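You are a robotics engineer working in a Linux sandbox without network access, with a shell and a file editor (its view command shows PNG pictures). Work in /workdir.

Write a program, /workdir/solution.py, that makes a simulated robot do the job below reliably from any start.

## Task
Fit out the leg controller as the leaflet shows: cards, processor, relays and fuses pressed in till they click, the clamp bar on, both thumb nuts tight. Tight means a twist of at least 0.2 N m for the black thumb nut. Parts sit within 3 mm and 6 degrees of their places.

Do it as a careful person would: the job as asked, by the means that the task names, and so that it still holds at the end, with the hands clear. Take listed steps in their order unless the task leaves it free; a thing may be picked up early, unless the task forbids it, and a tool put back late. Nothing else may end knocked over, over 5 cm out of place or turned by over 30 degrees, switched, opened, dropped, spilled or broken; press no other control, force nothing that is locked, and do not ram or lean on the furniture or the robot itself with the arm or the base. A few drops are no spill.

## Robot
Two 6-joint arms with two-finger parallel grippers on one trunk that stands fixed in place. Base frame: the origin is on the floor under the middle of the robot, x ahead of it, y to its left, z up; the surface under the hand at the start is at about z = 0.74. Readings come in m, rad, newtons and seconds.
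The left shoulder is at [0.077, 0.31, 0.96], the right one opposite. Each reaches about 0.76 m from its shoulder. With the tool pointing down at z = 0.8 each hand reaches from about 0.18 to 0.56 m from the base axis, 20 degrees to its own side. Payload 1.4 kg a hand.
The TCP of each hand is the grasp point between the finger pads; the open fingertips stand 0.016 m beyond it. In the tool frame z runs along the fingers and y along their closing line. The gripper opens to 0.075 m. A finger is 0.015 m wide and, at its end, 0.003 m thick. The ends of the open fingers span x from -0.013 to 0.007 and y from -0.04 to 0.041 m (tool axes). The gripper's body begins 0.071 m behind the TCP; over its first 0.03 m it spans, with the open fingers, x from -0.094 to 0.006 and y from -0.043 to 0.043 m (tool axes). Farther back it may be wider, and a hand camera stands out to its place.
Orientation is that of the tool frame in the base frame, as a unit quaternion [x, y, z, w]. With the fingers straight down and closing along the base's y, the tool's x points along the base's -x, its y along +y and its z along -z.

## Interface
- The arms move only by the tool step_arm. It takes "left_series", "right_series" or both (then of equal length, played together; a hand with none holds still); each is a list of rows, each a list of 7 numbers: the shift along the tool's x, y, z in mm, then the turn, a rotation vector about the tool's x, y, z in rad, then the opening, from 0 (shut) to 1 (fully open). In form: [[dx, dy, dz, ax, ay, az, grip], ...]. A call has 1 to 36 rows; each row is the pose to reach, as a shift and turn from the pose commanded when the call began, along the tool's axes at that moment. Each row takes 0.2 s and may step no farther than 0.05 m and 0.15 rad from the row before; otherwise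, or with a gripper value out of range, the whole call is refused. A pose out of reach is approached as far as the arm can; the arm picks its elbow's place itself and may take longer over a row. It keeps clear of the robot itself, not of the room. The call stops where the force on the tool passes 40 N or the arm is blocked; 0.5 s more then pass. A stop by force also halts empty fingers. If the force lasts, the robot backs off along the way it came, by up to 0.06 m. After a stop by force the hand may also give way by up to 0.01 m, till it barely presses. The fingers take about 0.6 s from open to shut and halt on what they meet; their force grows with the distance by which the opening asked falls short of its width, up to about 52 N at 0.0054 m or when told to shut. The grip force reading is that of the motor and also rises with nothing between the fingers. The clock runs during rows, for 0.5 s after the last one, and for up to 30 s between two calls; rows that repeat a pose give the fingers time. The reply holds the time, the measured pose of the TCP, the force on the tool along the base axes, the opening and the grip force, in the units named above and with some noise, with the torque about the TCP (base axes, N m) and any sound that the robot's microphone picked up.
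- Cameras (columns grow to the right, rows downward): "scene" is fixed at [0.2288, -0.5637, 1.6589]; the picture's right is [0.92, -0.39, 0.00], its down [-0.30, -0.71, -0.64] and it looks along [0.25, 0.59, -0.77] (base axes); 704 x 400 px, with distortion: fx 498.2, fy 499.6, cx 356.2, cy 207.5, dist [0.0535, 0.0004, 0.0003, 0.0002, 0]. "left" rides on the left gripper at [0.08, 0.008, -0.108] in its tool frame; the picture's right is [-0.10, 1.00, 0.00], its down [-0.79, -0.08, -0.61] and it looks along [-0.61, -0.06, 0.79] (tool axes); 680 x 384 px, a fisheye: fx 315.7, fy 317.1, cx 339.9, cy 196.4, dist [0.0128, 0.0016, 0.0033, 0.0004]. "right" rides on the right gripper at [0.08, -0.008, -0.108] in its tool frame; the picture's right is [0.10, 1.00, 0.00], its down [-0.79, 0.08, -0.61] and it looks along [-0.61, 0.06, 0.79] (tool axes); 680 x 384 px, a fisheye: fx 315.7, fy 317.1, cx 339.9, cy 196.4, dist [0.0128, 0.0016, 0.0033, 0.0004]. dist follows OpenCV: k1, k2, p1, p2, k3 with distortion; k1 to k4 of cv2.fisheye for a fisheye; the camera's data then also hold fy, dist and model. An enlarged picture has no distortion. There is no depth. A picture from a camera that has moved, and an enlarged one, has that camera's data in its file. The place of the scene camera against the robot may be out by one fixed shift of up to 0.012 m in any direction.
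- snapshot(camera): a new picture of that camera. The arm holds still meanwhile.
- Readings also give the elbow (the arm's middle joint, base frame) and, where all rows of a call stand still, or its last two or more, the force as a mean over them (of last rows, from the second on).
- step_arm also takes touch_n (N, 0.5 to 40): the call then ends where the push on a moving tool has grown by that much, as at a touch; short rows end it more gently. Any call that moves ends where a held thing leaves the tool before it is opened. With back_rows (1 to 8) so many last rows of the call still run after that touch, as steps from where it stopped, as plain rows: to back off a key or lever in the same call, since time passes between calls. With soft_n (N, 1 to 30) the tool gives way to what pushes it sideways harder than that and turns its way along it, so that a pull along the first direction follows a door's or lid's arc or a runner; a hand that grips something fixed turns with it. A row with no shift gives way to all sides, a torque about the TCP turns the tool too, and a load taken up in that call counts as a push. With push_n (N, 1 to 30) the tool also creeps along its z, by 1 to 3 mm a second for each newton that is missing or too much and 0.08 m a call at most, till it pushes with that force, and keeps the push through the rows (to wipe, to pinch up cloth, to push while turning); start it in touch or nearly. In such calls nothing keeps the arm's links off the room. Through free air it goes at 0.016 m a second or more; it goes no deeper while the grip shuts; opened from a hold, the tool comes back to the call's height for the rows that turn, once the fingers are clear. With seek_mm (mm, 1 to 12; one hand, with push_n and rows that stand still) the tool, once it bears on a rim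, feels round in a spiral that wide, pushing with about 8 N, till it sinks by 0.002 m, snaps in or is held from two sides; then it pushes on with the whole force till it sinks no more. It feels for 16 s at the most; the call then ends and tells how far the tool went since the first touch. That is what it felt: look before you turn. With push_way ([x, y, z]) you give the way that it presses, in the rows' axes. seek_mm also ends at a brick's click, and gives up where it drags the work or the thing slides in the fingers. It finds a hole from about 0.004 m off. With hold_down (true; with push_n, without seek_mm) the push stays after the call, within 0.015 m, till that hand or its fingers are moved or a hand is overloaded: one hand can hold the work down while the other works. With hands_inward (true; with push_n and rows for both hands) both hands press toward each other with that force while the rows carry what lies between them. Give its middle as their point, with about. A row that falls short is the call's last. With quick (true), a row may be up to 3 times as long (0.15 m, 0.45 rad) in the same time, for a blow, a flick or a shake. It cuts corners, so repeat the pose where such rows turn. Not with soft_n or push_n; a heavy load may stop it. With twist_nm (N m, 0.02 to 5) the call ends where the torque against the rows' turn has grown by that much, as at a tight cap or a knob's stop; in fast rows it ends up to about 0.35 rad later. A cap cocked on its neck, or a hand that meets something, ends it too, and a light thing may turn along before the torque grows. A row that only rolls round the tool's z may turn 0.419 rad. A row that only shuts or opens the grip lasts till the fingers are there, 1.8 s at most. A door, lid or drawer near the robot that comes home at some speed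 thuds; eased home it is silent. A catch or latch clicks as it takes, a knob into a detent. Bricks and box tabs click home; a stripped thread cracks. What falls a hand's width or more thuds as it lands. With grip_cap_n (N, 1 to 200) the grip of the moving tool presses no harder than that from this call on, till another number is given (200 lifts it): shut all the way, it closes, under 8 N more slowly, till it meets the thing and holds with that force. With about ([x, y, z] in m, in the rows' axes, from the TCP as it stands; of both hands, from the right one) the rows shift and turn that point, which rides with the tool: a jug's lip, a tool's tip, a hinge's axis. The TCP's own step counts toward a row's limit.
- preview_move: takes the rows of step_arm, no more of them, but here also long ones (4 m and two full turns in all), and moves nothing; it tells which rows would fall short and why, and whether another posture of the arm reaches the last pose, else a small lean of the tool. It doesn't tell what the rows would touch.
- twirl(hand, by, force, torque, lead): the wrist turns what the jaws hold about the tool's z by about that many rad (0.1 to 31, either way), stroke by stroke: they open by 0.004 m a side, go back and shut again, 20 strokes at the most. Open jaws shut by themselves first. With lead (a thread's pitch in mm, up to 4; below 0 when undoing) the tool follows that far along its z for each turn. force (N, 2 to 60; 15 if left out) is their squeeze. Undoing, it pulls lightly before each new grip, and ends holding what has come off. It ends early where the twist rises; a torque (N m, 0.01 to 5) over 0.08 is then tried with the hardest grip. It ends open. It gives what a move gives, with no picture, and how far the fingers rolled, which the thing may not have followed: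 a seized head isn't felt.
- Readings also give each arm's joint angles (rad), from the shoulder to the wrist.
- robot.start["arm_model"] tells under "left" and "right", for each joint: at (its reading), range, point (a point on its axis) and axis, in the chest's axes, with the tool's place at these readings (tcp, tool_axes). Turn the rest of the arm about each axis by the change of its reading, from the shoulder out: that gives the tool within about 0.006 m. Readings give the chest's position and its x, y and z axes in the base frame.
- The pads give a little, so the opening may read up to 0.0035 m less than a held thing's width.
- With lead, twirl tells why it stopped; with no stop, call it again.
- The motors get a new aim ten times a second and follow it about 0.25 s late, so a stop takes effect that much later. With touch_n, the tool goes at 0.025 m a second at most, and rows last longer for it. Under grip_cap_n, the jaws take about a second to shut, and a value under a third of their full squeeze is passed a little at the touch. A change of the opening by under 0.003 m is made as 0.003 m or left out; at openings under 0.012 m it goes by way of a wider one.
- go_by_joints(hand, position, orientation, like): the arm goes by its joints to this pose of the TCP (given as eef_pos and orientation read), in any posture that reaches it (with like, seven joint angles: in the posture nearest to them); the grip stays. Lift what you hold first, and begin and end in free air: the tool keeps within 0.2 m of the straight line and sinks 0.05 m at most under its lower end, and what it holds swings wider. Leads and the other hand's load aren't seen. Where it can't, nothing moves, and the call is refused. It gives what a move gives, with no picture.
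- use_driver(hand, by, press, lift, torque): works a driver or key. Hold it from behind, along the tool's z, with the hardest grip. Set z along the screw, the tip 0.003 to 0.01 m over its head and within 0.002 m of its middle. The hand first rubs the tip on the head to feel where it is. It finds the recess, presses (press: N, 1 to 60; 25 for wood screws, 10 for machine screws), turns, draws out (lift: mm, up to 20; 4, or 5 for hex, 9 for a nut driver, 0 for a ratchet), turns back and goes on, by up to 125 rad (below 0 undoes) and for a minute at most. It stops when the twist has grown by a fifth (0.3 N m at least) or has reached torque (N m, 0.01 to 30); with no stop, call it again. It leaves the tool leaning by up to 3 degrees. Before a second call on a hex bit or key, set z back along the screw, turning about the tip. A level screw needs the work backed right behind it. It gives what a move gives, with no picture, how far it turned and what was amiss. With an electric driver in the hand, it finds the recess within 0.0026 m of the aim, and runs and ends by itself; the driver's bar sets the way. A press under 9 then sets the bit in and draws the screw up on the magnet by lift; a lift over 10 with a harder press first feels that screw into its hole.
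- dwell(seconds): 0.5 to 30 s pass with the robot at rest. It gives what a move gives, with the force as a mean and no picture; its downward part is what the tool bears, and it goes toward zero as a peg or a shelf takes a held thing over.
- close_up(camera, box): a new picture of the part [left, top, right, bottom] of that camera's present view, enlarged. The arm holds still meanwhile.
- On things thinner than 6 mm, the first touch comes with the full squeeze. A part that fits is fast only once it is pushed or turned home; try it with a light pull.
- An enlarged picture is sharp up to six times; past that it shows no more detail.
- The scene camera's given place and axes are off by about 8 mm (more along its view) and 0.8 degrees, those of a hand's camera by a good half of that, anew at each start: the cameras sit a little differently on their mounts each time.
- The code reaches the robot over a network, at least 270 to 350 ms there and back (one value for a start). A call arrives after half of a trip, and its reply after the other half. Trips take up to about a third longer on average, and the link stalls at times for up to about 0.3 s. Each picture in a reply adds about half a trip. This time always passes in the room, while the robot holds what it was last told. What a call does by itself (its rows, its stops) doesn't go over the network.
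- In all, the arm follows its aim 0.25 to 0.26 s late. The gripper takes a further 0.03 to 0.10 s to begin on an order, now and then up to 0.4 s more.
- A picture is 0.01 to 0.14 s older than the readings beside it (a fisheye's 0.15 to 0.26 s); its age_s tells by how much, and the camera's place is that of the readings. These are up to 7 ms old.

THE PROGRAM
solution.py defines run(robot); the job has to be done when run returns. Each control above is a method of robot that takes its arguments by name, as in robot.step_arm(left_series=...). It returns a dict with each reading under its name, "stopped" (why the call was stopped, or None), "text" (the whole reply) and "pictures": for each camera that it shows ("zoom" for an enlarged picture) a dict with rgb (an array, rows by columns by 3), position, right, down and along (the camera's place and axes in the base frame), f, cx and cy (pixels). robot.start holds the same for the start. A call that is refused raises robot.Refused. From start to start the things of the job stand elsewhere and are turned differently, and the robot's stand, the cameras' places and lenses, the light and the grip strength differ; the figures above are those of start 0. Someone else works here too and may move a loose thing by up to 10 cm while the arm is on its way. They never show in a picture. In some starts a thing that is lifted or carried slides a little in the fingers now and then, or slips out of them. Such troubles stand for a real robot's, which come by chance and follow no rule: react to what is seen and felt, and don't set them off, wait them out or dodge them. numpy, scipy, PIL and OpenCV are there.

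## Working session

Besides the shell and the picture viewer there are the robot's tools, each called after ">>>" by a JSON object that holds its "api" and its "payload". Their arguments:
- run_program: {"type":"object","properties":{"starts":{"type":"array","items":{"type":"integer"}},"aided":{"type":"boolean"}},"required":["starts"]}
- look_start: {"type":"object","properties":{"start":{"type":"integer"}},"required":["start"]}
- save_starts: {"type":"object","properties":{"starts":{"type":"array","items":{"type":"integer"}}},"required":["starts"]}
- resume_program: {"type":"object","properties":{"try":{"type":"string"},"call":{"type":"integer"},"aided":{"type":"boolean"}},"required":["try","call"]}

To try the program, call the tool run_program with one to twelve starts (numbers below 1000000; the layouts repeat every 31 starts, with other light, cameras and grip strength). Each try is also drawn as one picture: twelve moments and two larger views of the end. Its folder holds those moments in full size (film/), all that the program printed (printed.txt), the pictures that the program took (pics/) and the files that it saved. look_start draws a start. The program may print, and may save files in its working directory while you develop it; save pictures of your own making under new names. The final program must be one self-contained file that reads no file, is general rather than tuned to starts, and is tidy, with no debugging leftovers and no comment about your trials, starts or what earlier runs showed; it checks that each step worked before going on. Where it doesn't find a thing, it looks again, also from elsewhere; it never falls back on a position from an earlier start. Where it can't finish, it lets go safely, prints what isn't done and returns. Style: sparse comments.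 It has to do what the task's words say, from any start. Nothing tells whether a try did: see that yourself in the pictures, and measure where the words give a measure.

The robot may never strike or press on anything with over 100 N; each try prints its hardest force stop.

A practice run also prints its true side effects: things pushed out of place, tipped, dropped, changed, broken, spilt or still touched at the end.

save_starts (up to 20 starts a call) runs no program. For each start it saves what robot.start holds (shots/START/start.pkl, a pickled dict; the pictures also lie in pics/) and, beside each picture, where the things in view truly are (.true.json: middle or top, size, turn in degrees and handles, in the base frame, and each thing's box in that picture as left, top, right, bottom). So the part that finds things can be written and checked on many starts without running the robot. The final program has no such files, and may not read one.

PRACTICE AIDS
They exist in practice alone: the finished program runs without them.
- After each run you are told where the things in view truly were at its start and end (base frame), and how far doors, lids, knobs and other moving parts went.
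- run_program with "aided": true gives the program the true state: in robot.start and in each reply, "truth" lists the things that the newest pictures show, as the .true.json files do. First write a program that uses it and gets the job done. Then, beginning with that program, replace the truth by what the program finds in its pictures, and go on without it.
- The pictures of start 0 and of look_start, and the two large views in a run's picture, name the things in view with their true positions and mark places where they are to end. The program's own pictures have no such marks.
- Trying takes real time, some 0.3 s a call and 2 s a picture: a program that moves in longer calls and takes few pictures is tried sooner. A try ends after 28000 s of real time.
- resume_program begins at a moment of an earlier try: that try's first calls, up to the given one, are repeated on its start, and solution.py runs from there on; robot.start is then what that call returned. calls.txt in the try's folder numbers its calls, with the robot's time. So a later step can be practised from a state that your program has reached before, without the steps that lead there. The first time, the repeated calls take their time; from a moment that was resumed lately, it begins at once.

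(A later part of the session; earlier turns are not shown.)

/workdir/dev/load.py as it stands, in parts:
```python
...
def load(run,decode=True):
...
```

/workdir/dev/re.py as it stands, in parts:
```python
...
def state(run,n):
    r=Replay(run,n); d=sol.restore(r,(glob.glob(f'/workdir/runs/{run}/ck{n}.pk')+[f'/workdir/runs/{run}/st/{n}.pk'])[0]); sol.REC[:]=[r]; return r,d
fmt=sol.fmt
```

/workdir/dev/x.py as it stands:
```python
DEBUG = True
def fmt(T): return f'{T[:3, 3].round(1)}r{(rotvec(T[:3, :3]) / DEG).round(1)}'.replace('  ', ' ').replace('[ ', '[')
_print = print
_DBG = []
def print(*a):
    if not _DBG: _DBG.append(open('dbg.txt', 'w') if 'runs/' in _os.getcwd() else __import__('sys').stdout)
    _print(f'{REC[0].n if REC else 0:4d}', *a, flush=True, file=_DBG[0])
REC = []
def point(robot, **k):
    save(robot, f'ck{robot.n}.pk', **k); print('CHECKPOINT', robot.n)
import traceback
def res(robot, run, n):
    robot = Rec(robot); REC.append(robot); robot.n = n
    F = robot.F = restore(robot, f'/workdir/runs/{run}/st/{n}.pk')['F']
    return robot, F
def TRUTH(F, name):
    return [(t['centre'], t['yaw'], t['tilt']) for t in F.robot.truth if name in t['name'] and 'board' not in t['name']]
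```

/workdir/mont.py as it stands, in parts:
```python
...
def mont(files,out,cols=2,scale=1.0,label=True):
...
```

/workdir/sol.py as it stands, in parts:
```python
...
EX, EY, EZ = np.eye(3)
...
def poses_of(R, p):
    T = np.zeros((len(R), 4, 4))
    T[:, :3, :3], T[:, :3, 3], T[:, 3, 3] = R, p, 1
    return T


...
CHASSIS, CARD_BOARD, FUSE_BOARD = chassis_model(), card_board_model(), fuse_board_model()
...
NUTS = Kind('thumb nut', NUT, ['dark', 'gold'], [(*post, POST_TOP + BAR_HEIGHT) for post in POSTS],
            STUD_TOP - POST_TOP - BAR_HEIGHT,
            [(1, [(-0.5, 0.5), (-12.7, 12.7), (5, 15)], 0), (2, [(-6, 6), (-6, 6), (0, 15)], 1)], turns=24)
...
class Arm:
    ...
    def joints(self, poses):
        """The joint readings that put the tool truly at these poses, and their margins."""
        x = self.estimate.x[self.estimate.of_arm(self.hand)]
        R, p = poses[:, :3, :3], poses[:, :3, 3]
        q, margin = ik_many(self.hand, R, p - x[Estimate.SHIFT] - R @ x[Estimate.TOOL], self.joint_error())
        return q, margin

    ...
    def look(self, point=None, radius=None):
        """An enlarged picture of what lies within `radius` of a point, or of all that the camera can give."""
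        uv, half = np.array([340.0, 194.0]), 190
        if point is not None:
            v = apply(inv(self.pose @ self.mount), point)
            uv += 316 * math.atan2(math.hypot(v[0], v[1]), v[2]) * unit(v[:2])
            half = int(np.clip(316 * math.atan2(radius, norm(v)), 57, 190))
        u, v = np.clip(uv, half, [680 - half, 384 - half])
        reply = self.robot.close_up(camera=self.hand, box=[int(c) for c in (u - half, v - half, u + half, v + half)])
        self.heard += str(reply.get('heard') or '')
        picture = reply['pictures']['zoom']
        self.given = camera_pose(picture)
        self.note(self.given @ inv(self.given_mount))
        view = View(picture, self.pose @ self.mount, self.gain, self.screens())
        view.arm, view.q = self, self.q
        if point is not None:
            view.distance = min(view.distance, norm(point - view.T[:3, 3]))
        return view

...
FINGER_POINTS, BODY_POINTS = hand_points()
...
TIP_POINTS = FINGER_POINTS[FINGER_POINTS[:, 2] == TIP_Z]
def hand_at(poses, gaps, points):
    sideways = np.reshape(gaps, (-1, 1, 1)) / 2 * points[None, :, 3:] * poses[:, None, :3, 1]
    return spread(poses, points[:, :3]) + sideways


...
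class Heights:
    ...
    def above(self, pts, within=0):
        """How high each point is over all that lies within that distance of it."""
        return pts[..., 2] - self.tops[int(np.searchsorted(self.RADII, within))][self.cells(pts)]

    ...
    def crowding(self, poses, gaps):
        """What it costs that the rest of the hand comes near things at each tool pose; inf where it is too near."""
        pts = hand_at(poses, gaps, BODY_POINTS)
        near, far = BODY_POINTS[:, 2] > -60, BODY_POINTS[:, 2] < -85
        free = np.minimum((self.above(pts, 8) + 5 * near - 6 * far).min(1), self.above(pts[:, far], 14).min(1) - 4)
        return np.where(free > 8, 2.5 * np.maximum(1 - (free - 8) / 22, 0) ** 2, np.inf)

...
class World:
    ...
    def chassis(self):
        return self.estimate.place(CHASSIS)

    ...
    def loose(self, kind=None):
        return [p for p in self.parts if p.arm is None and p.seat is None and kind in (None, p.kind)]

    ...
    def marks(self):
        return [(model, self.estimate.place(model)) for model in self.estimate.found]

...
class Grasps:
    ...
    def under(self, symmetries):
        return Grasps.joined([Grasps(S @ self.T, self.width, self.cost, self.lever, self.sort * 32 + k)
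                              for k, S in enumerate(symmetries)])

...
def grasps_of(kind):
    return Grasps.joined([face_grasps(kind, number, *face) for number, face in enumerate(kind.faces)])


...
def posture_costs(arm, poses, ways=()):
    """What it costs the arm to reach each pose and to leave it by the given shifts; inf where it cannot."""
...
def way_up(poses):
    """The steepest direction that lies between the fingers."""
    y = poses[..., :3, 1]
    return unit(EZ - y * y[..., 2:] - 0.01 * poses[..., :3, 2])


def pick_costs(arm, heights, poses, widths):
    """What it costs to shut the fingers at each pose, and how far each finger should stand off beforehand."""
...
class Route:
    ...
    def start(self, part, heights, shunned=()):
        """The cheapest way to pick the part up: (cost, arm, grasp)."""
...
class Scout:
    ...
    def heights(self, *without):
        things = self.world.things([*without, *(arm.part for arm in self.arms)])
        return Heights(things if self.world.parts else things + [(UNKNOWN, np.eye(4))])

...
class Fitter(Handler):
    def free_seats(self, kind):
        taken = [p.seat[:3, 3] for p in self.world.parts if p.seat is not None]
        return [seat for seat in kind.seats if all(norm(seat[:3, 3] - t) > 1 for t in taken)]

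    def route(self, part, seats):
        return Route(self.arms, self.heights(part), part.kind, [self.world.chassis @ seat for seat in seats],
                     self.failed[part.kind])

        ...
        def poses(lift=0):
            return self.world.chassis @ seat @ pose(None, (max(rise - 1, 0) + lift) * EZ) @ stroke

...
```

```bash
cd /workdir && cat dev/pv.py dev/hv.py | head -60; sed -n 1,133p src/25_things.py
```

```text
# python3 -m dev.pv RUN n... : plain pictures
from dev.re import *
run=sys.argv[1]; L=[e for e in load(run,False) if e[1]!='note']; ims=[]
for n in map(int,sys.argv[2:]):
    ims.append(cv2.resize(rgb(L[n][3]["pictures"]["zoom"])[...,::-1],(420,420),interpolation=cv2.INTER_AREA))
mont(ims,'/workdir/tmp/a.png',min(3,len(ims)))
# python3 -m dev.hv RUN:call ... : held part drawn on the picture of that call (state just before it)
from dev.re import *
ims=[]
for a in sys.argv[1:]:
    run,n=a.split(':'); n=int(n); run=runname(run+'*') if '_' not in run else run
    r,d=state(run,n-1); F=d['F']; k=r.L[n][2]; arm=F.arms[HANDS.index(k['camera'])]
    view=F.look(arm)
    held=[a.part for a in F.arms if a.part]
    part=held[0] if held else min(F.world.parts,key=lambda p:norm(p.centre-arm.pose[:3,3]))
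    others=F.surroundings(part,arm)
    im=draw(view,[(part.model,part.pose)],others,a)
    ims.append(cv2.resize(im,(520,520),interpolation=cv2.INTER_AREA))
mont(ims,'/workdir/tmp/a.png',min(3,len(ims)))
# ---------------------------------------------------------------- the things

FINGER = [(16, -5.5, 2.63), (-9.2, -28.7, 7.2), (-20, -36.6, 11.4), (-35, -51.3, 17.8),
          (-46, -71, 22.4), (-56, -91, 22.8)]    # z, x of the swept edge, thickness
TIP_Z, FINGER_EDGE = 16.0, 6.2


def pad_relief(z):
    return -0.32 + (TIP_Z - z) * 0.0386


@functools.lru_cache(400)
def gripper_model(gap):
    solids = []
    for s in (-1, 1):
        rings = [[(x, s * (gap / 2 + y), z) for x, y in ((FINGER_EDGE, pad_relief(z)), (FINGER_EDGE, out),
                                                         (swept, out), (swept, pad_relief(z)))]
                 for z, swept, out in FINGER]
        for k in range(5):
            solids.append(Solid(rings[k + 1], rings[k], 'finger', weight=float(k < 4)))
            solids[-1].sharp[:] = False
        solids.append(box((-90, 6), (s * gap / 2, s * (gap / 2 + 23)), (-66, -54), 'finger', weight=0))
    solids += [box((-94, 6), (-48, 48), (-80, -66), 'finger', weight=0),
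               rod((-44, 0), 30, (-200, -80), 'finger', sides=8, weight=0)]
    return Model(solids)


TABLE = 740.0
FUSE_COLOURS = ['yellow', 'green', 'orange', 'red']
PCB_TOP, POST_TOP, STUD_TOP, BAR_HEIGHT = 23.6, 70.3, 90.0, 8.0
CARD_SEATS = [(-54 + 36 * i, 42, 32.6) for i in range(4)]
FUSE_SEATS = [(-102 + 26 * i, -38, 35.6) for i in range(4)]
RELAY_SEATS = [(62, -38, 34.6), (100, -38, 34.6)]
PROCESSOR_SEAT = (18, -38, 32.0)
POSTS = [(-100, 42), (100, 42)]


def chassis_model():
    z = PCB_TOP
    solids = [box((-118, 118), (-73, 73), (z - 1.5, z), 'pcb'),
              box((-120, 120), (-75, 75), (0, 20), 'metal', weight=0),
              box(span(7, 6), (-63.6, -22.6), (z, 32), 'black'),
              box(span(29, 6), (-63.6, -12.6), (z, 32), 'black')]
    for x, y, top in CARD_SEATS:
        solids += [box(span(x, 14), span(y, 48), (z, top), 'white'),
                   slit(span(x, 1.9), (y - 19.2, y - 6.9), top), slit(span(x, 1.9), (y - 3.2, y + 19.1), top)]
    for (x, y, top), colour in zip(FUSE_SEATS, FUSE_COLOURS):
        solids += [box(span(x, 13), span(y, 34), (z, top), 'black'),
                   box(span(x, 13), span(-61, 7.2), (z, z + 0.1), colour)]
        solids += [slit(span(x, 1.3), span(y + s * 8.2, 8.3), top) for s in (-1, 1)]
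    for x, y, top in RELAY_SEATS:
        solids.append(box(span(x, 25), span(y, 31), (z, top), 'cream'))
        solids += [slit(span(x + a, 1.3), span(y + b, 6.6), top) for a in (-6, 6) for b in (-8, 8)]
    for post in POSTS:
        solids += [rod(post, 6.35, (z, POST_TOP), 'brass', sides=6), rod(post, 3, (POST_TOP, STUD_TOP), 'metal')]
    return Model(solids)


def board_solids():
    return [box(span(0, 250), span(0, 200.6), (10.9, 11), 'mat'),
            box(span(0, 250), span(0, 200), (0, 10.9), 'metal', weight=0),
            box(span(0, 250), (95.2, 101), (11, 25.5), 'grey', weight=0.3)]


def card_board_model():
    solids = board_solids() + [box(span(x, 11), span(8, 30), (11, 19), 'grey') for x in (-67, 67)]
    for x in (-84, -28, 28, 84):
        solids += [box(span(x, 17), span(-58.1, 50), (11, 20.1), 'grey'), slit(span(x, 2.1), span(-58.1, 39.6), 20.1)]
    return Model(solids)


def fuse_board_model():
    solids = board_solids() + [box(span(-72, 32), span(25, 56), (11, 19.3), 'grey', weight=0.3)]
    for x in (-84, -28, 28, 84):
        solids += [box(span(x, 14.1), span(-62.1, 36), (11, 23.2), 'grey'), slit(span(x, 1.6), span(-62.1, 25.5), 23.2)]
    for x in (5, 77):
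        solids.append(box(span(x, 26.1), span(24.9, 34.2), (11, 22), 'grey'))
        solids += [slit(span(x + a, 1.6), span(24.9, 23.5), 22) for a in (-6, 6)]
    return Model(solids)


def card_model():
    solids = [box(span(0, 1.55), (-22, 22), (3.8, 38), 'purple'), box((-3.92, 6.92), (-22, 22), (0, 3.8), 'purple'),
              box(span(0, 1.55), (-19, -7.1), (-7.55, 0), 'gold'), box(span(0, 1.55), (-2.9, 19), (-7.55, 0), 'gold'),
              box((0.78, 3.1), span(0, 30.2), (13, 36), 'metal')]
    solids += [box((3.1, 9.04), span(4.785 * i, 1.5), (13, 36), 'metal') for i in range(-3, 4)]
    solids += [rod((y, 8.4), 3.1, (0.78, 6.7), 'black', axis=0, sides=12) for y in (-13, -4)]
    solids += [box((-2.04, -0.78), span(y, w), span(z, w), 'black')
               for y, z, w in ((0, 22, 10), (13, 10, 5), (-14, 10, 5), (14, 30, 4))]
    return Model(solids)


def processor_model():
    solids = [box((-14, 14), (-27, 27), (2.5, 4), 'red'), box(span(0, 8.5), (-27, -19.7), (4, 7.5), 'metal', 0.8),
              box((-9, 9), span(4, 26), (4, 6.7), 'black')]
    solids += [box((-9, 9), span(4.03 + 4.07 * i, 1.6), (6.7, 16), 'black') for i in range(-3, 4)]
    for x, end in ((-11, 13.4), (11, 23.5)):
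        solids += [box(span(x, 2.54), (-23.6, end), (0, 2.5), 'black'),
                   box(span(x, 0.6), (-22.6, end - 1), (-7, 0), 'gold', weight=0.3)]
    return Model(solids)


def relay_model():
    return Model([box(span(0, 22.1), span(0, 28), (0, 25), 'blue', 1.05)] +
                 [box(span(x, 0.85), span(y, 6.2), (-10, 0), 'metal') for x in (-6, 6) for y in (-8, 8)])


def fuse_model(colour):
    return Model([box(span(0, 8.4), span(0, 29.1), (-0.15, 19.5), colour, 0.7),
                  box(span(0, 9.4), span(0, 29.3), (17.8, 21.2), colour, 0.6)] +
                 [box(span(0, 0.8), span(y, 7.8), (-10.8, 0), 'metal') for y in (-8.2, 8.2)])


def bar_model():
    a = np.linspace(-1, 1, 9) * math.pi / 2
    end = np.c_[100 + 10 * np.cos(a), 10 * np.sin(a)]
    low, high = [np.c_[np.vstack([end, -end]), np.full(18, z)] for z in (0, BAR_HEIGHT)]
    return Model([Solid(low, high, 'orange', smooth=True)] +
                 [rod((x, 0), 3.3, span(z, 0.04), 'slot', sides=12) for x in (-100, 100) for z in (0, BAR_HEIGHT)])


def nut_model():
    return Model([rod((0, 0), 12.6, (5, 14), 'dark', sides=20), rod((0, 0), (12.6, 12), (14, 15), 'dark', sides=20),
                  rod((0, 0), 7.3, (0, 5), 'gold'),
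                  rod((0, 0), 3.2, span(15, 0.04), 'slot', sides=12), rod((0, 0), 3.6, span(0, 0.04), 'slot', sides=12)])


CHASSIS, CARD_BOARD, FUSE_BOARD = chassis_model(), card_board_model(), fuse_board_model()
CARD, PROCESSOR, RELAY, BAR, NUT = card_model(), processor_model(), relay_model(), bar_model(), nut_model()
FUSES = {colour: fuse_model(colour) for colour in FUSE_COLOURS}
LEAFLET = Model([Solid(*[[(x + a, y, z) for a, y in ((0, -210), (2, -210), (2, 210), (0, 210))]
                         for x, z in ((0, 7), (148.5, 264))], 'white')])
LEAFLET_FOOT = Model([box((0, 50), span(0, 420), (0, 1), 'white'), box((-30, 0), span(0, 460), (0, 1), 'mat')])
```

```bash
cd /workdir && export OMP_NUM_THREADS=1 OPENBLAS_NUM_THREADS=1; python3 -m dev.pv 054_start13 862 864 870 888 923 945
```

```text
Traceback (most recent call last):
  File "/workdir/dev/pv.py", line 5, in <module>
    ims.append(cv2.resize(rgb(L[n][3]["pictures"]["zoom"])[...,::-1],(420,420),interpolation=cv2.INTER_AREA))
                              ~~~~~~~~~~~~~~~~~~~^^^^^^^^
KeyError: 'zoom'
```

View /workdir/tmp/a.png

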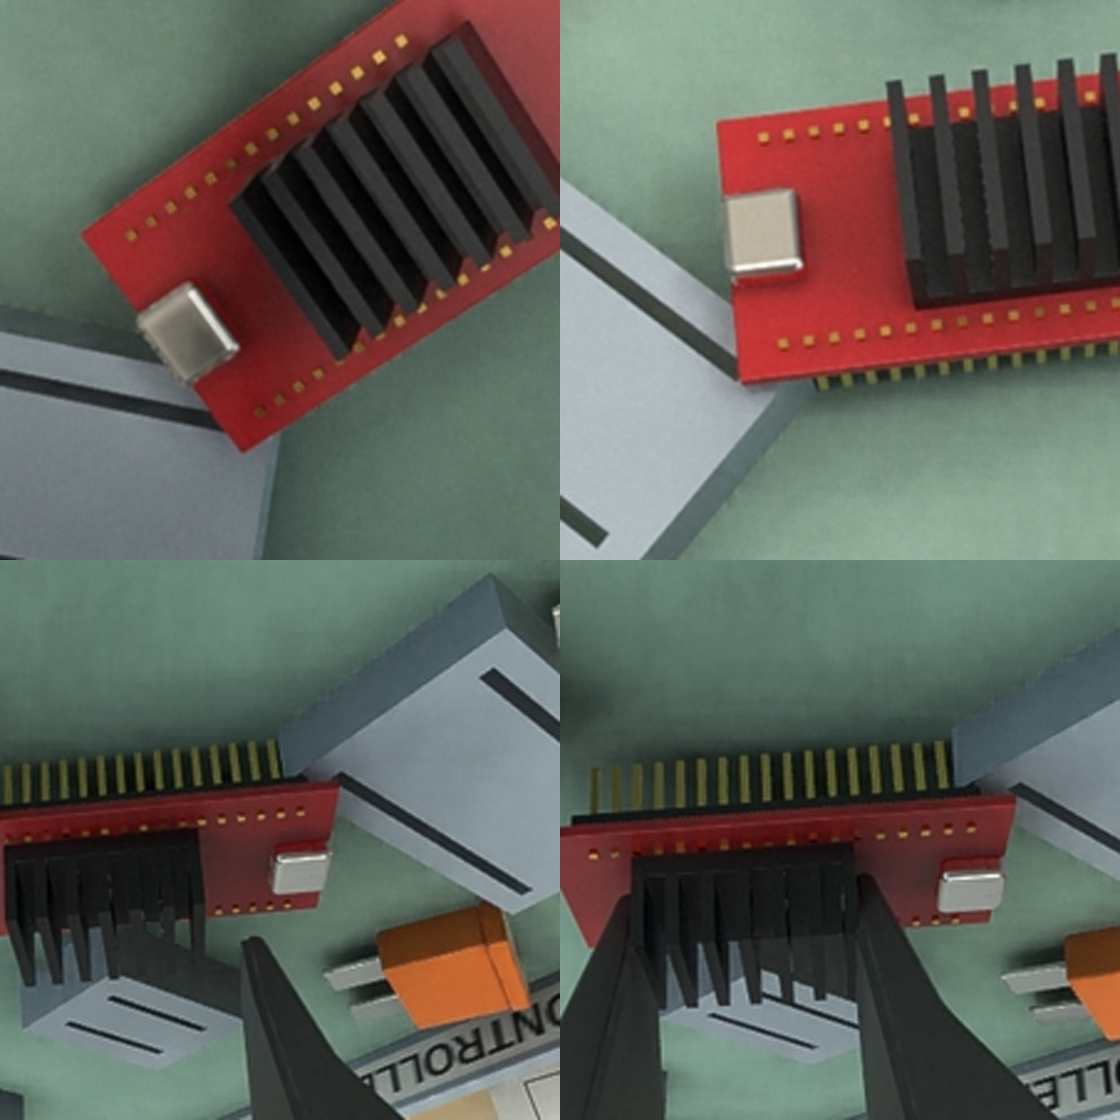

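```bash
cd /workdir && export OMP_NUM_THREADS=1 OPENBLAS_NUM_THREADS=1; cat > dev/pv.py <<'E'
# python3 -m dev.pv RUN n... : plain pictures (the last at or before each call)
from dev.re import *
run=sys.argv[1]; L=[e for e in load(run,False) if e[1]!='note']; ims=[]
for n in map(int,sys.argv[2:]):
    while L[n][1]!='close_up': n-=1
    im=cv2.resize(rgb(L[n][3]["pictures"]["zoom"])[...,::-1],(420,420),interpolation=cv2.INTER_AREA)
    cv2.putText(im,str(n),(5,20),0,0.6,(0,255,255),2); ims.append(im)
mont(ims,'/workdir/tmp/a.png',min(3,len(ims)))
E
python3 -m dev.pv 054_start13 862 864 870 888 923 945
```

```text
(no output)
```

View /workdir/tmp/a.png

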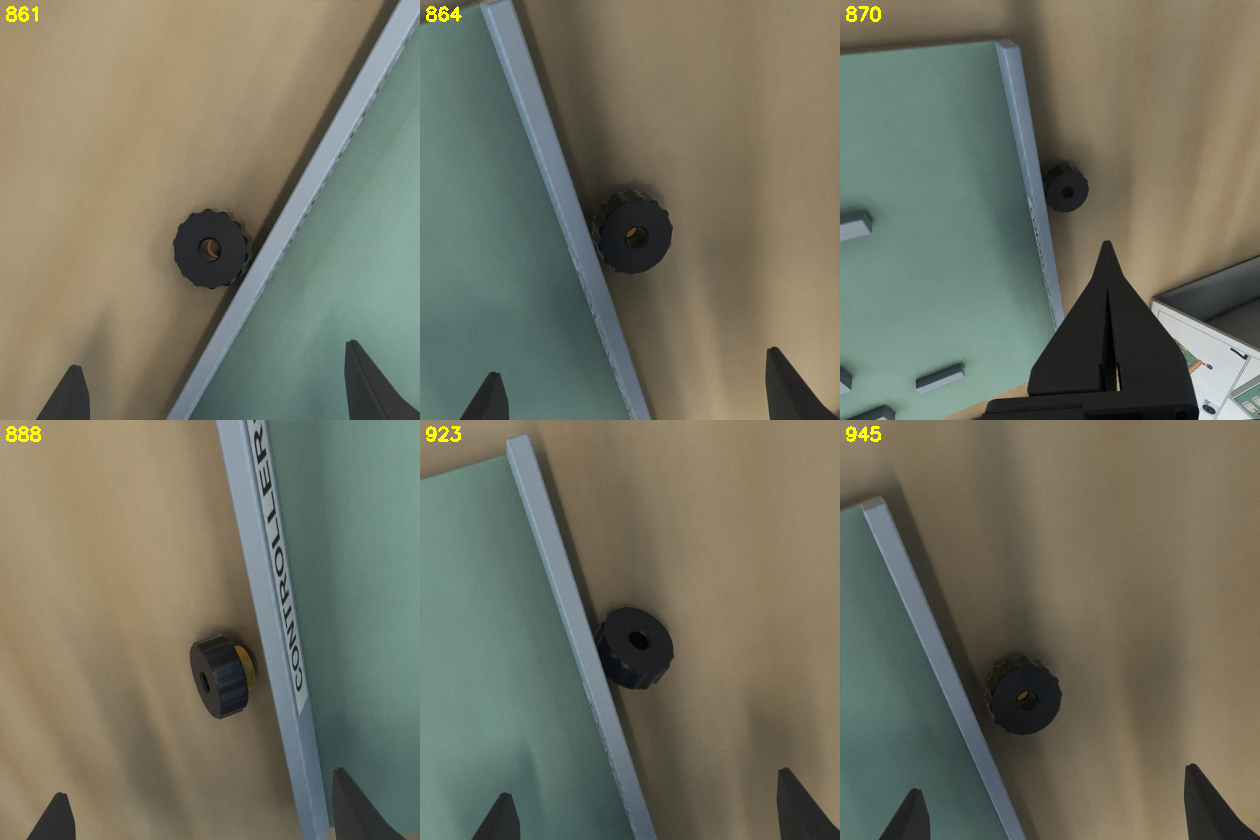

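```bash
cd /workdir && export OMP_NUM_THREADS=1 OPENBLAS_NUM_THREADS=1; cat src/45_space.py; sed -n '/^def ik_many/,/^def jacobian/p' src/10_geom.py; grep -n 'LIMITS\|WRIST\b' src/10_geom.py | head
```

```text
# ---------------------------------------------------------------- room to move

def hand_points():
    """Points on the fingers' ends and on the rest of the hand; the last column is the finger (-1, 1) or 0."""
    zs, swept, thick = np.array(FINGER[::-1]).T
    ends, rest = [], []
    for z in (16, 13, 10, 6, 2, -3, -9, -15, -22, -30, -38, -46, -56):
        edge, out = np.interp(z, zs, swept), np.interp(z, zs, thick)
        across = np.linspace(edge, FINGER_EDGE, int((FINGER_EDGE - edge) / (4 if z > 0 else 8 if z > -25 else 14)) + 2)
        (ends if z > -25 else rest).extend((x, s * y, z, s) for x in across for y in (0, out) for s in (-1, 1))
    rest += [(x, y, z, 0) for x in np.linspace(-94, 6, 8) for y in np.linspace(-48, 48, 8) for z in (-66, -80)
             if z == -66 or x in (-94, 6) or abs(y) == 48]
    rest += [(-44 + 32 * math.cos(a), 32 * math.sin(a), z, 0) for a in np.arange(8) * math.pi / 4
             for z in range(-95, -215, -22)]
    rest += [(x, y, z, 0) for x in (64, 80, 98) for y in (-22, 0, 22) for z in (-92, -112, -132)]
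    rest += [(x, y, -130, 0) for x in (0, 16, 32, 48) for y in (-14, 14)]
    return np.array(ends), np.array(rest)


FINGER_POINTS, BODY_POINTS = hand_points()
HAND_POINTS = np.vstack([FINGER_POINTS[::3], BODY_POINTS])
TIP_POINTS = FINGER_POINTS[FINGER_POINTS[:, 2] == TIP_Z]


def hand_at(poses, gaps, points):
    sideways = np.reshape(gaps, (-1, 1, 1)) / 2 * points[None, :, 3:] * poses[:, None, :3, 1]
    return spread(poses, points[:, :3]) + sideways


def swept_edge(z):
    return np.minimum(0.92 * z - 20.2, 1.85 * z + 13.5)


def hand_distance(pts, gap, spare=0.0):
    """How far points in the tool's frame are from the fingers, which may open by `spare` a side, and from the rest."""
    x, y, z = pts[..., 0], np.abs(pts[..., 1]), pts[..., 2]
    most = functools.partial(functools.reduce, np.maximum)
    out = y - gap / 2
    thick = np.minimum(np.maximum(5.55 - 0.183 * z, 3.5 - 0.41 * z), 22.8)
    finger = most([z - TIP_Z, x - FINGER_EDGE, 0.73 * (swept_edge(z) - x), pad_relief(z) - out,
                   0.95 * (out - thick - spare), -56 - z])
    palm = most([np.abs(x + 44) - 50, y - np.maximum(48, gap / 2 + 23), np.abs(z + 67) - 13])
    wrist = most([np.hypot(x + 44, y) - 32, np.abs(z + 150) - 70])
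    camera = most([np.abs(x - 80) - 18, y - 22, np.abs(z + 113) - 21])
    stalk = most([np.abs(x - 21) - 41, y - 14, np.abs(z + 130) - 16])
    return finger, functools.reduce(np.minimum, [palm, wrist, camera, stalk])


def hands_apart(A, gap_a, B, gaps_b, spare=4.0):
    """The play between a hand at A and each of the hands at B; their bodies count as larger than they are."""
    gaps_b = np.broadcast_to(gaps_b, len(B))
    play = np.full(len(B), -1.0)
    i = np.arange(len(B))
    to_a = np.float32(inv(A) @ B)
    for points, margin in ((BODY_POINTS[::5], 7), (FINGER_POINTS, 0), (BODY_POINTS, 7)):
        found = np.full(len(i), np.inf)
        for poses, gap, other in ((to_a[i], gaps_b[i], gap_a), (np.linalg.inv(to_a[i]), gap_a, gaps_b[i, None])):
            outer = np.abs(points[:, 1]) > 0
            wide = np.float32(points + np.outer(outer * points[:, 3] * spare, [0, 1, 0, 0]))
            finger, body = hand_distance(hand_at(poses, np.float32(gap), wide), np.float32(other), spare)
            found = np.minimum(found, np.minimum(finger - margin / 2, body - 7).min(1, initial=np.inf))
        play[i] = np.where(play[i] < 0, found, np.minimum(play[i], found))
        i = i[found > 0]
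    return play


def arm_links(hand, q):
    joints = fk(hand, q)[1]
    return np.vstack([np.linspace(joints[2], joints[3], 6), np.linspace(joints[3], joints[4], 3)])


class Heights:
    """For every spot of the table, the top of whatever lies within each of several distances."""
    CORNER, SIZE = np.array([150, -780]), np.array([750, 1560])
    RADII = np.array([0, 1, 2, 3, 5, 8, 14])

    def __init__(self, things):
        top = np.full(self.SIZE, TABLE, np.float32)
        for model, T in things:
            wire = apply(T, model.wire(1.0))
            (x0, y0), (x1, y1) = np.floor(wire[:, :2].min(0)), np.ceil(wire[:, :2].max(0))
            spots = np.stack(np.meshgrid(np.arange(x0, x1), np.arange(y0, y1), [TABLE]), -1).reshape(-1, 3)
            eye = np.array([(x0 + x1) / 2, (y0 + y1) / 2, TABLE + 20000])
            depth = model.cast(apply(inv(T), eye), (spots - eye) @ T[:3, :3] / 20000)[0]
            spots[:, 2] = np.maximum(eye[2] - depth, TABLE)
            pts = np.vstack([wire, spots])
            np.maximum.at(top.reshape(-1), self.cells(pts), np.float32(pts[:, 2]))
        self.tops = [top.reshape(-1)]
        for r in range(1, self.RADII[-1] + 1):
            top = cv2.dilate(top, cv2.getStructuringElement(cv2.MORPH_CROSS if r % 2 else cv2.MORPH_RECT, (3, 3)))
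            if r in self.RADII:
                self.tops.append(top.reshape(-1))

    def cells(self, pts):
        ij = np.clip((pts[..., :2] - self.CORNER + 0.5).astype(np.int32), 0, self.SIZE - 1)
        return ij[..., 0] * self.SIZE[1] + ij[..., 1]

    def above(self, pts, within=0):
        """How high each point is over all that lies within that distance of it."""
        return pts[..., 2] - self.tops[int(np.searchsorted(self.RADII, within))][self.cells(pts)]

    def sideways(self, pts):
        """For each set of points, how far it could shift sideways without touching; -1 if it touches already."""
        cells, z = self.cells(pts), pts[..., 2]
        free = sum((top[cells] < z).all(-1) for top in self.tops[:5])
        return np.r_[-1, self.RADII][free]

    def room(self, poses, gaps):
        """The sideways play of the fingers at each tool pose; -1 where they would touch."""
        gaps = np.broadcast_to(gaps, len(poses))
        play = np.full(len(poses), -1)
        i = np.flatnonzero(self.above(hand_at(poses, gaps, TIP_POINTS)).min(1) > 0.4)
        play[i] = self.sideways(hand_at(poses[i], gaps[i], FINGER_POINTS))
        return play

    def crowding(self, poses, gaps):
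        """What it costs that the rest of the hand comes near things at each tool pose; inf where it is too near."""
        pts = hand_at(poses, gaps, BODY_POINTS)
        near, far = BODY_POINTS[:, 2] > -60, BODY_POINTS[:, 2] < -85
        free = np.minimum((self.above(pts, 8) + 5 * near - 6 * far).min(1), self.above(pts[:, far], 14).min(1) - 4)
        return np.where(free > 8, 2.5 * np.maximum(1 - (free - 8) / 22, 0) ** 2, np.inf)

    def settled(self, model, T):
        """The pose T raised or lowered till the model rests on what is under it."""
        wire = model.wire(2.0)
        pts = apply(T, wire)
        afloat = self.above(pts).min()
        beside = [self.above(pts[wire[:, 2] >= 0] + d) for d in 3 * np.array([EX, -EX, EY, -EY])]
        sunk = -min(np.max(beside, axis=0).min(), pts[:, 2].min() - TABLE)
        return shifted(T, EZ * (sunk if 0 < sunk < 6 else -afloat if 0 < afloat < 8 else 0))

    def in_sight(self, eyes, target):
        steps = np.linspace(14, 110, 17)[:, None]
        return (self.above(target + unit(eyes - target)[:, None] * steps) > 0).all(1)


def vantage(arm, heights, target, distance, seen_from=(), raised=17 * DEG):
    """Joint readings from which the hand's camera sees the target well, and not as the earlier views did."""
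    grid = np.array([(0.0, 0.0)] + [(t * DEG, a * 22.5 * DEG) for t in (14, 27, 40, 52) for a in range(16)])
    tilt, azimuth = grid.T
    back = np.c_[np.sin(tilt) * np.cos(azimuth), np.sin(tilt) * np.sin(azimuth), np.cos(tilt)]
    aside = frame([0, -math.sin(raised), math.cos(raised)], EY).T
    rolls = np.array([rot(EZ * a * 15 * DEG) @ aside for a in range(24)])
    R = (np.array([frame(-b, np.array([0.31, 0.95, 0])) for b in back])[:, None] @ rolls).reshape(-1, 3, 3)
    back, tilt = np.repeat(back, 24, axis=0), np.repeat(tilt, 24)
    for far in distance * np.array([1, 1.3, 1.7, 2.2]):
        eyes = target + far * back
        poses = poses_of(R, eyes) @ inv(arm.mount)
        q, margin = arm.joints(poses)
        i = np.flatnonzero((margin > 0.08) & (poses[:, 0, 3] > 230) & (poses[:, 2, 2] < -0.3))
        i = i[heights.above(hand_at(poses[i], FULL_GAP, HAND_POINTS), 14).min(1) > 25]
        if len(i):
            cost = 0.25 * np.abs(q[i] - arm.q).sum(1) + 2 * tilt[i] ** 2 + 0.2 * np.abs(q[i, 4:]).sum(1)
            cost += 3 * ~heights.in_sight(eyes[i], target) + 3 * np.maximum(0.25 - margin[i], 0)
            for eye in seen_from:
                cost += 6 * np.maximum(0.65 - np.arccos(np.clip(back[i] @ unit(eye - target), -1, 1)), 0)
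            return q[i[cost.argmin()]], cost.min() + 4 * (far / distance - 1)
    return None, np.inf
def ik_many(hand, R, p, offset=0.0):
    """Joint angles for n tool poses, and how far (rad) each stays from the arm's limits."""
    W = p - R @ TCP_IN_WRIST - ARM_BASE[hand]
    az = np.arctan2(W[:, 1], W[:, 0])
    c, s = np.cos(az), np.sin(az)
    x, z = R[:, :, 0], R[:, :, 2]
    zr, zn = z[:, 0] * c + z[:, 1] * s, z[:, 1] * c - z[:, 0] * s
    pitch = np.arctan2(zr, z[:, 2]) % (2 * math.pi)
    pitch = np.where(pitch > 5.5, pitch - 2 * math.pi, pitch)
    sp, cp = np.sin(pitch), np.cos(pitch)
    x0 = np.column_stack([cp * c, cp * s, -sp])
    roll = np.arctan2((np.cross(x0, x) * z).sum(1), (x0 * x).sum(1))
    r = np.hypot(W[:, 0], W[:, 1]) - WRIST * sp - SHOULDER
    h = W[:, 2] - WRIST * cp
    d = np.hypot(r, h)
    bend = np.arccos(np.clip((d * d - UPPER ** 2 - FORE ** 2) / (2 * UPPER * FORE), -1, 1))
    q2 = np.arctan2(r, h) - np.arctan2(FORE * np.sin(bend), UPPER + FORE * np.cos(bend))
    q3 = bend + ELBOW_BEND
    q = np.column_stack([az, q2, q3, pitch - q2 - q3, np.arcsin(np.clip(zn, -1, 1)), roll]) - offset
    margin = np.minimum(q - Q_LOW, Q_HIGH - q).min(1)
    return q, np.minimum(margin, np.minimum((UPPER + FORE - d - 2) / 80, q[:, 2] - ELBOW_BEND - 0.15))


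def ik(hand, T):
    q, margin = ik_many(hand, T[None, :3, :3], T[None, :3, 3])
    return q[0], float(margin[0])


def fk(hand, q):
    """The tool's pose, and each joint's point and axis."""
    radial = np.array([math.cos(q[0]), math.sin(q[0]), 0])
    side = np.array([-radial[1], radial[0], 0])

    def along(a):
        return radial * math.sin(a) + EZ * math.cos(a)

    shoulder = ARM_BASE[hand] + SHOULDER * radial
    elbow = shoulder + UPPER * along(q[1])
    wrist = elbow + FORE * along(q[1] + q[2] - ELBOW_BEND)
    d = along(q[1] + q[2] + q[3])
    centre = wrist + WRIST * d
    z = d * math.cos(q[4]) + side * math.sin(q[4])
    x0 = along(q[1] + q[2] + q[3] + math.pi / 2)
    y0 = side * math.cos(q[4]) - d * math.sin(q[4])
    c, s = math.cos(q[5]), math.sin(q[5])
    R = np.column_stack([x0 * c + y0 * s, y0 * c - x0 * s, z])
    points = np.array([ARM_BASE[hand], shoulder, elbow, wrist, centre, centre])
    return pose(R, centre + R @ TCP_IN_WRIST), points, np.array([EZ, side, side, side, -x0, z])


def jacobian(hand, q):
105:SHOULDER, UPPER, FORE, ELBOW_BEND, WRIST = 20.0, 264.0, 252.3, 0.2402, 74.0
106:TCP_IN_WRIST = np.array([44.0, 0.0, 166.3])
113:    W = p - R @ TCP_IN_WRIST - ARM_BASE[hand]
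123:    r = np.hypot(W[:, 0], W[:, 1]) - WRIST * sp - SHOULDER
124:    h = W[:, 2] - WRIST * cp
151:    centre = wrist + WRIST * d
158:    return pose(R, centre + R @ TCP_IN_WRIST), points, np.array([EZ, side, side, side, -x0, z])
```

```bash
cd /workdir && export OMP_NUM_THREADS=1 OPENBLAS_NUM_THREADS=1; cat dev/re.py | head -60; cat > dev/w1.py <<'E'
from dev.re import *
r,d=state('054_start13',869); F=d['F']
print([ (m is CHASSIS, fmt(T)) for m,T in F.world.marks()], [fmt(T) for m,T in F.world.fixtures])
part=F.world.loose(NUTS)[0]; print(fmt(part.T))
h=F.heights(part); g=grasps_of(NUTS).under(NUTS.symmetries); poses=part.T@g.T; arm=F.arms[0]
ways=way_up(poses)
q,m=arm.joints(poses)
ok0=(poses[:,2,2]<0.05)&(ways[:,2]>0.5)
tip=h.above(hand_at(poses,g.width+4,TIP_POINTS)).min(1)>0.4
crowd=np.isfinite(h.crowding(poses,g.width+8))
room=h.room(poses,g.width+4)>=0
post=np.isfinite(posture_costs(arm,poses,[45*ways,45*EZ]))
print(len(poses),ok0.sum(),(ok0&tip).sum(),(ok0&tip&crowd).sum(),(ok0&tip&crowd&room).sum(), (ok0&tip&post).sum(), (ok0&tip&post&crowd).sum())
i=np.flatnonzero(ok0&tip&crowd&room); i=i[np.argsort(-m[i])][:8]
for k in i: print(fmt(poses[k]),q[k].round(2),m[k].round(2), arm.joints(poses_of(poses[[k],:3,:3],poses[[k],:3,3]+45*EZ))[1])
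i=np.flatnonzero(ok0&post); over=h.above(hand_at(poses[i],g.width[i]+4,FINGER_POINTS)).min(1)
for k in np.argsort(-over)[:8]: print(fmt(poses[i[k]]),over[k].round(1),crowd[i[k]],m[i[k]].round(2))
E
python3 -m dev.w1
```

```text
from dev.vis import *
import sol,glob,io,pickle
exec(open('/workdir/dev/rec.py').read().replace("class Rec:","class Rec:"),sol.__dict__); exec(open('/workdir/dev/x.py').read(),sol.__dict__)
class Replay:
    def __init__(s,run,n):
        s.L=[e for e in load(run,False) if e[1]!='note']; s.n=n; s.start=s.L[0][3]
    def __getattr__(s,name):
        def call(**k):
            s.n+=1; e=s.L[s.n]; assert e[0]==s.n and e[1]==name,(s.n,e[1],name)
            for p in e[3].get('pictures',{}).values(): rgb(p)
            return e[3]
        return call
def runname(p): return glob.glob(f'/workdir/runs/{p}')[0].split('/')[-1]
def state(run,n):
    r=Replay(run,n); d=sol.restore(r,(glob.glob(f'/workdir/runs/{run}/ck{n}.pk')+[f'/workdir/runs/{run}/st/{n}.pk'])[0]); sol.REC[:]=[r]; return r,d
fmt=sol.fmt
[(True, '[532.2 38.9 740. ]r[-0.  -0. -99.7]'), (False, '[546.3 -235.4 740. ]r[-0.  -0. -90.7]'), (False, '[549.8 326.4 740. ]r[-0.  -0. -91.9]')] ['[731.  44.4 739.5]r[-0.4 1.2 -2.2]']
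[669.4 379.1 740.5]r[-1.6 -3.6 94. ]
97104 12038 4058 1316 454 808 114
[664.3 378.3 762.9]r[-4.8 146.6  3.1] [ 0.15  1.15  0.97  0.48 -0.03  0.04] 0.41 [0.36]
[664.3 378.3 762.9]r[-4.8 146.6  3.1] [ 0.15  1.15  0.97  0.48 -0.03  0.04] 0.41 [0.36]
[664.9 378.4 761.9]r[-4.8 146.6  3.1] [ 0.15  1.16  0.97  0.48 -0.03  0.04] 0.41 [0.35]
[664.9 378.4 761.9]r[-4.8 146.6  3.1] [ 0.15  1.16  0.97  0.48 -0.03  0.04] 0.41 [0.35]
[665.7 378.4 760.7]r[-4.8 146.6  3.1] [ 0.15  1.16  0.96  0.48 -0.02  0.04] 0.4 [0.34]
[665.7 378.4 760.7]r[-4.8 146.6  3.1] [ 0.15  1.16  0.96  0.48 -0.02  0.04] 0.4 [0.34]
[666.8 378.6 759. ]r[-4.8 146.6  3.1] [ 0.15  1.17  0.95  0.48 -0.02  0.04] 0.39 [0.33]
[666.8 378.6 759. ]r[-4.8 146.6  3.1] [ 0.15  1.17  0.95  0.48 -0.02  0.04] 0.39 [0.33]
[665.7 378.4 760.7]r[-4.8 146.6  3.1] 3.6 True 0.4
[665.7 378.4 760.7]r[-4.8 146.6  3.1] 3.6 True 0.4
[666.8 378.6 759. ]r[-4.8 146.6  3.1] 1.9 True 0.39
[666.8 378.6 759. ]r[-4.8 146.6  3.1] 1.9 True 0.39
[664.3 378.3 762.9]r[-4.8 146.6  3.1] 1.8 True 0.41
[664.3 378.3 762.9]r[-4.8 146.6  3.1] 1.8 True 0.41
[666.8 379. 759.1]r[14.7 146.3 -1.6] 1.7 True 0.33
[666.8 379. 759.1]r[14.7 146.3 -1.6] 1.7 True 0.33
```

```bash
cd /workdir && export OMP_NUM_THREADS=1 OPENBLAS_NUM_THREADS=1; cat > dev/w1.py <<'E'
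from dev.re import *
r,d=state('054_start13',869); F=d['F']
part=F.world.loose(NUTS)[0]; print(fmt(part.T))
h=F.heights(part); g=grasps_of(NUTS).under(NUTS.symmetries); poses=part.T@g.T
seats=F.free_seats(NUTS); print([fmt(F.world.chassis@s) for s in seats])
R=F.route(part,seats)
for arm in F.arms:
    c,so=pick_costs(arm,h,poses,g.width); print(arm.hand,np.isfinite(c).sum(),c.min(),np.isfinite(R.direct[arm]).sum(),R.direct[arm].min())
    i=np.argsort(c)[:min(12,np.isfinite(c).sum())]; D=np.resize(R.direct[arm],len(c))
    for k in i: print(fmt(poses[k]),fmt(g.T[k]),c[k].round(1),D[k].round(1))
print(R.start(part,h))
E
python3 -m dev.w1
```

```text
[669.4 379.1 740.5]r[-1.6 -3.6 94. ]
['[556.7 -66.8 818.3]r[-0.  -0. -99.7]']
left 12 1.695634963504971 66 5.1171891332571215
[664.3 378.3 762.9]r[-4.8 146.6  3.1] [0.  3.9 22.7]r[110.4 110.4 -29.6] 1.7 inf
[664.3 378.3 762.9]r[-4.8 146.6  3.1] [0.  3.9 22.7]r[110.4 110.4 -29.6] 1.7 inf
[664.9 378.4 761.9]r[-4.8 146.6  3.1] [0.  3.3 21.7]r[110.4 110.4 -29.6] 1.8 inf
[664.9 378.4 761.9]r[-4.8 146.6  3.1] [0.  3.3 21.7]r[110.4 110.4 -29.6] 1.8 inf
[666.8 378.6 759. ]r[-4.8 146.6  3.1] [0.  1.6 18.7]r[110.4 110.4 -29.6] 3.2 inf
[666.8 378.6 759. ]r[-4.8 146.6  3.1] [0.  1.6 18.7]r[110.4 110.4 -29.6] 3.2 inf
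[664.3 379.3 762.9]r[14.7 146.3 -1.6] [1.  3.7 22.7]r[125.6 96.4 -33.7] 3.3 inf
[664.3 379.3 762.9]r[14.7 146.3 -1.6] [1.  3.7 22.7]r[125.6 96.4 -33.7] 3.3 inf
[665.7 378.4 760.7]r[-4.8 146.6  3.1] [0.  2.6 20.4]r[110.4 110.4 -29.6] 5.8 inf
[665.7 378.4 760.7]r[-4.8 146.6  3.1] [0.  2.6 20.4]r[110.4 110.4 -29.6] 5.8 inf
[666.8 379. 759.1]r[14.7 146.3 -1.6] [0.4 1.5 18.7]r[125.6 96.4 -33.7] 6.3 inf
[666.8 379. 759.1]r[14.7 146.3 -1.6] [0.4 1.5 18.7]r[125.6 96.4 -33.7] 6.3 inf
right 0 inf 204 2.033999341354578
(inf, None, None)
```

```bash
cd /workdir && export OMP_NUM_THREADS=1 OPENBLAS_NUM_THREADS=1; sed -n 135,215p runs/054_start16/dbg.txt | cut -c1-190; python3 -m dev.tx 054_start16 left 280 281 282 | cut -c1-700
```

```text
 259 time processor 486 49
 259       way [42.  2. -2.]
 263     inspect relay 0.73 0.58 [609.3 -151.2 762.5]r[87.1 56.2 -86.5] 1 [ 0.5 -1.3  0.5]
 263   plan relay 5.5 ('right', '[-21.4  0.  11. ]r[155.9  0.  90. ]', 28.0, '[604.8 -161.3 783.5]r[-83. 128.5 22.4]')
 265     sight 0.82 130 0.91 1090 [-0.7  0.2 -0.4] 0.1
 269     sight 0.81 120 0.93 1044 [ 0.1  0.6 -0.3] 0.2
 274     miss [-1.3 -0.5 -1.4]
 275     shut 26.8 28.0
 277     lifted [-1.31 -0.11 -0.92]
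 278     hold 0.75 0.75 136 [1.1 -0.2 -0.4]r[0.1 -0.2 -0. ] 26.8
 278   bring right inf 3.6 ('[0. -3.8 26.7]r[-119.3 119.3  15.7]', '[484.9 77.4 855. ]r[-68.9 -74.3 122.3]')
 280     hold 0.61 0.62 138  26.8
 280       way [14. 14. 28. 21. 19. 23. 19. 18.  2. 19.  2.]
 281       ! stopped short None
 281 TROUBLE Trouble the left arm was stopped short 
 283       ! stopped short None
 283 TROUBLE Trouble the right arm was stopped short 
 286     hold 0.63 0.63 137  26.8
 286   bring right inf 3.6 ('[0. -3.8 26.7]r[-119.3 119.3  15.7]', '[484.9 77.4 855. ]r[-68.9 -74.3 122.3]')
 287       anchored [-0.1 -1.3 -0.2] 0.4
 289       anchored [ 0.3 -0.4 -1.9] 0.3
 291     hold 0.64 0.64 138  26.8
 291       way [12. 14. 28. 20. 20. 24. 19. 18.  0. 19.  0.]
 292       ! stopped short None
 292 TROUBLE Trouble the left arm was stopped short 
 295     hold 0.6 0.61 138  26.8
 295   bring right inf 3.6 ('[0. -3.8 26.7]r[-119.3 119.3  15.7]', '[484.9 77.4 855. ]r[-68.9 -74.3 122.3]')
 296       anchored [0.1 0.  0.6] 0.2
 299     hold 0.64 0.65 137  26.8
 299       way [12. 13. 28. 20. 20. 23. 19. 17.  0. 19.  0.]
 300       ! stopped short None
 300 TROUBLE Trouble the left arm was stopped short 
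 302       ! stopped short None
 302 TROUBLE Trouble the right arm was stopped short 
 305     hold 0.61 0.62 137  26.8
 305   bring right inf 3.6 ('[0. -3.8 26.7]r[-119.3 119.3  15.7]', '[484.9 77.4 855. ]r[-68.9 -74.3 122.3]')
 306       anchored [0.  0.3 0.1] 0.2
 308       anchored [ 0.7 -0.2 -0.2] 0.2
 310     hold 0.65 0.65 137  26.8
 310       way [11. 13. 28. 20. 20. 23. 19. 17.  0. 19.  0.]
 311       ! stopped short None
 311 TROUBLE Trouble the left arm was stopped short 
 314     hold 0.63 0.63 137  26.8
 314   bring right inf 3.6 ('[0. -3.8 26.7]r[-119.3 119.3  15.7]', '[484.9 77.4 855. ]r[-68.9 -74.3 122.3]')
 315       anchored [ 0.  -0.3 -0.3] 0.2
 318     hold 0.63 0.64 138  26.8
 318       way [11. 13. 28. 20. 20. 23. 19. 17.  0. 19.  0.]
 319       ! stopped short None
 319 TROUBLE Trouble the left arm was stopped short 
 322     hold 0.63 0.64 137  26.8
 322   bring right inf 3.6 ('[0. -3.8 26.7]r[-119.3 119.3  15.7]', '[484.9 77.4 855. ]r[-68.9 -74.3 122.3]')
 323       anchored [-0.9 -1.2  0.2] 0.2
 326     hold 0.64 0.64 138  26.8
 326       way [11. 13. 28. 20. 20. 24. 19. 17.  0. 19.  1.]
 327       ! stopped short None
 327 TROUBLE Trouble the left arm was stopped short 
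 330     hold 0.61 0.61 138  26.8
 330   bring right inf 3.6 ('[0. -3.8 26.7]r[-119.3 119.3  15.7]', '[484.9 77.4 855. ]r[-68.9 -74.3 122.3]')
 331       anchored [-0.5 -0.1  0.1] 0.3
 334     hold 0.66 0.66 137  26.8
 334       way [12. 13. 28. 20. 20. 24. 19. 18.  0. 19.  0.]
 335       ! stopped short None
 335 TROUBLE Trouble the left arm was stopped short 
 338       anchored [-0.6 -1.5  0.3] 0.2
 339       way [  3. -19.]
 347       way [ 0. -9.]
 351     inspect relay 0.49 0.85 [384.8 -113.9 751.7]r[-31.6 106.6 -107.7] 3 [ 0.1 -4.6 -1.2]
 351   plan relay 3.8 ('right', '[0. -6.  0.5]r[-69.3 -69.3 -69.3]', 22.0, '[385. -114.3 760.2]r[-158.6  83.7  -2.3]')
 353     sight 0.8 132 0.89 860 [-0.1  3.4 -1.5] 1.0
 357     sight 0.8 136 0.89 887 [0.  0.2 0.6] 0.4
 362     miss [-0.6  0.7  0.2]
 363     shut 20.9 22.0
 365     lifted [ 0.18 -0.55 -1.03]
 366     hold 0.79 0.78 185  20.9
 366   bring right inf 3.6 ('[1.5 0. 29.6]r[178.5  0. -23.5]', '[390.8 -121.7 855.1]r[-56.1 -24.1 26.8]')
 368     hold 0.83 0.82 186  20.9
 370     sight 0.92 81 0.88 960 [-0.8  0.5  1.3] 1.4
 374     sight 0.86 83 0.86 952 [ 0.1 -0.3 -0.1] 0.3
 377     miss [-1.1  0.4  0.2]
 378     shut 27.1 28.0
 383     hold 0.48 0.47 142  27.1
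280 close_up  q None tq None
    1.75 times; it has an f, cx and cy of its own
281 step_arm [-162.39 -406.98  106.63   -1.32   -0.01    1.93    0.4 ] q [0.915, 0.431, 0.0, 1.625, 0.86, 2.555, -1.002] tq [-0.02, 0.08, 0.0]
    left hand out of reach, approached as far as the arm can: row 20 (row 20: the arm would meet the other arm; short by 0.018 m and 0.052 rad) | left joints allow a turn about the tool's z of: [1.047, 0.0] | the left forearm leant on something, up to 8 N
282 step_arm [0.  0.  0.  0.  0.  0.  0.4] q [0.916, 0.431, 0.0, 1.625, 0.86, 2.557, -1.002] tq [0.01, 0.05, -0.04]
    left joints allow a turn about the tool's z of: [1.047, 0.0] | the left forearm leant on something, up to 5 N
```

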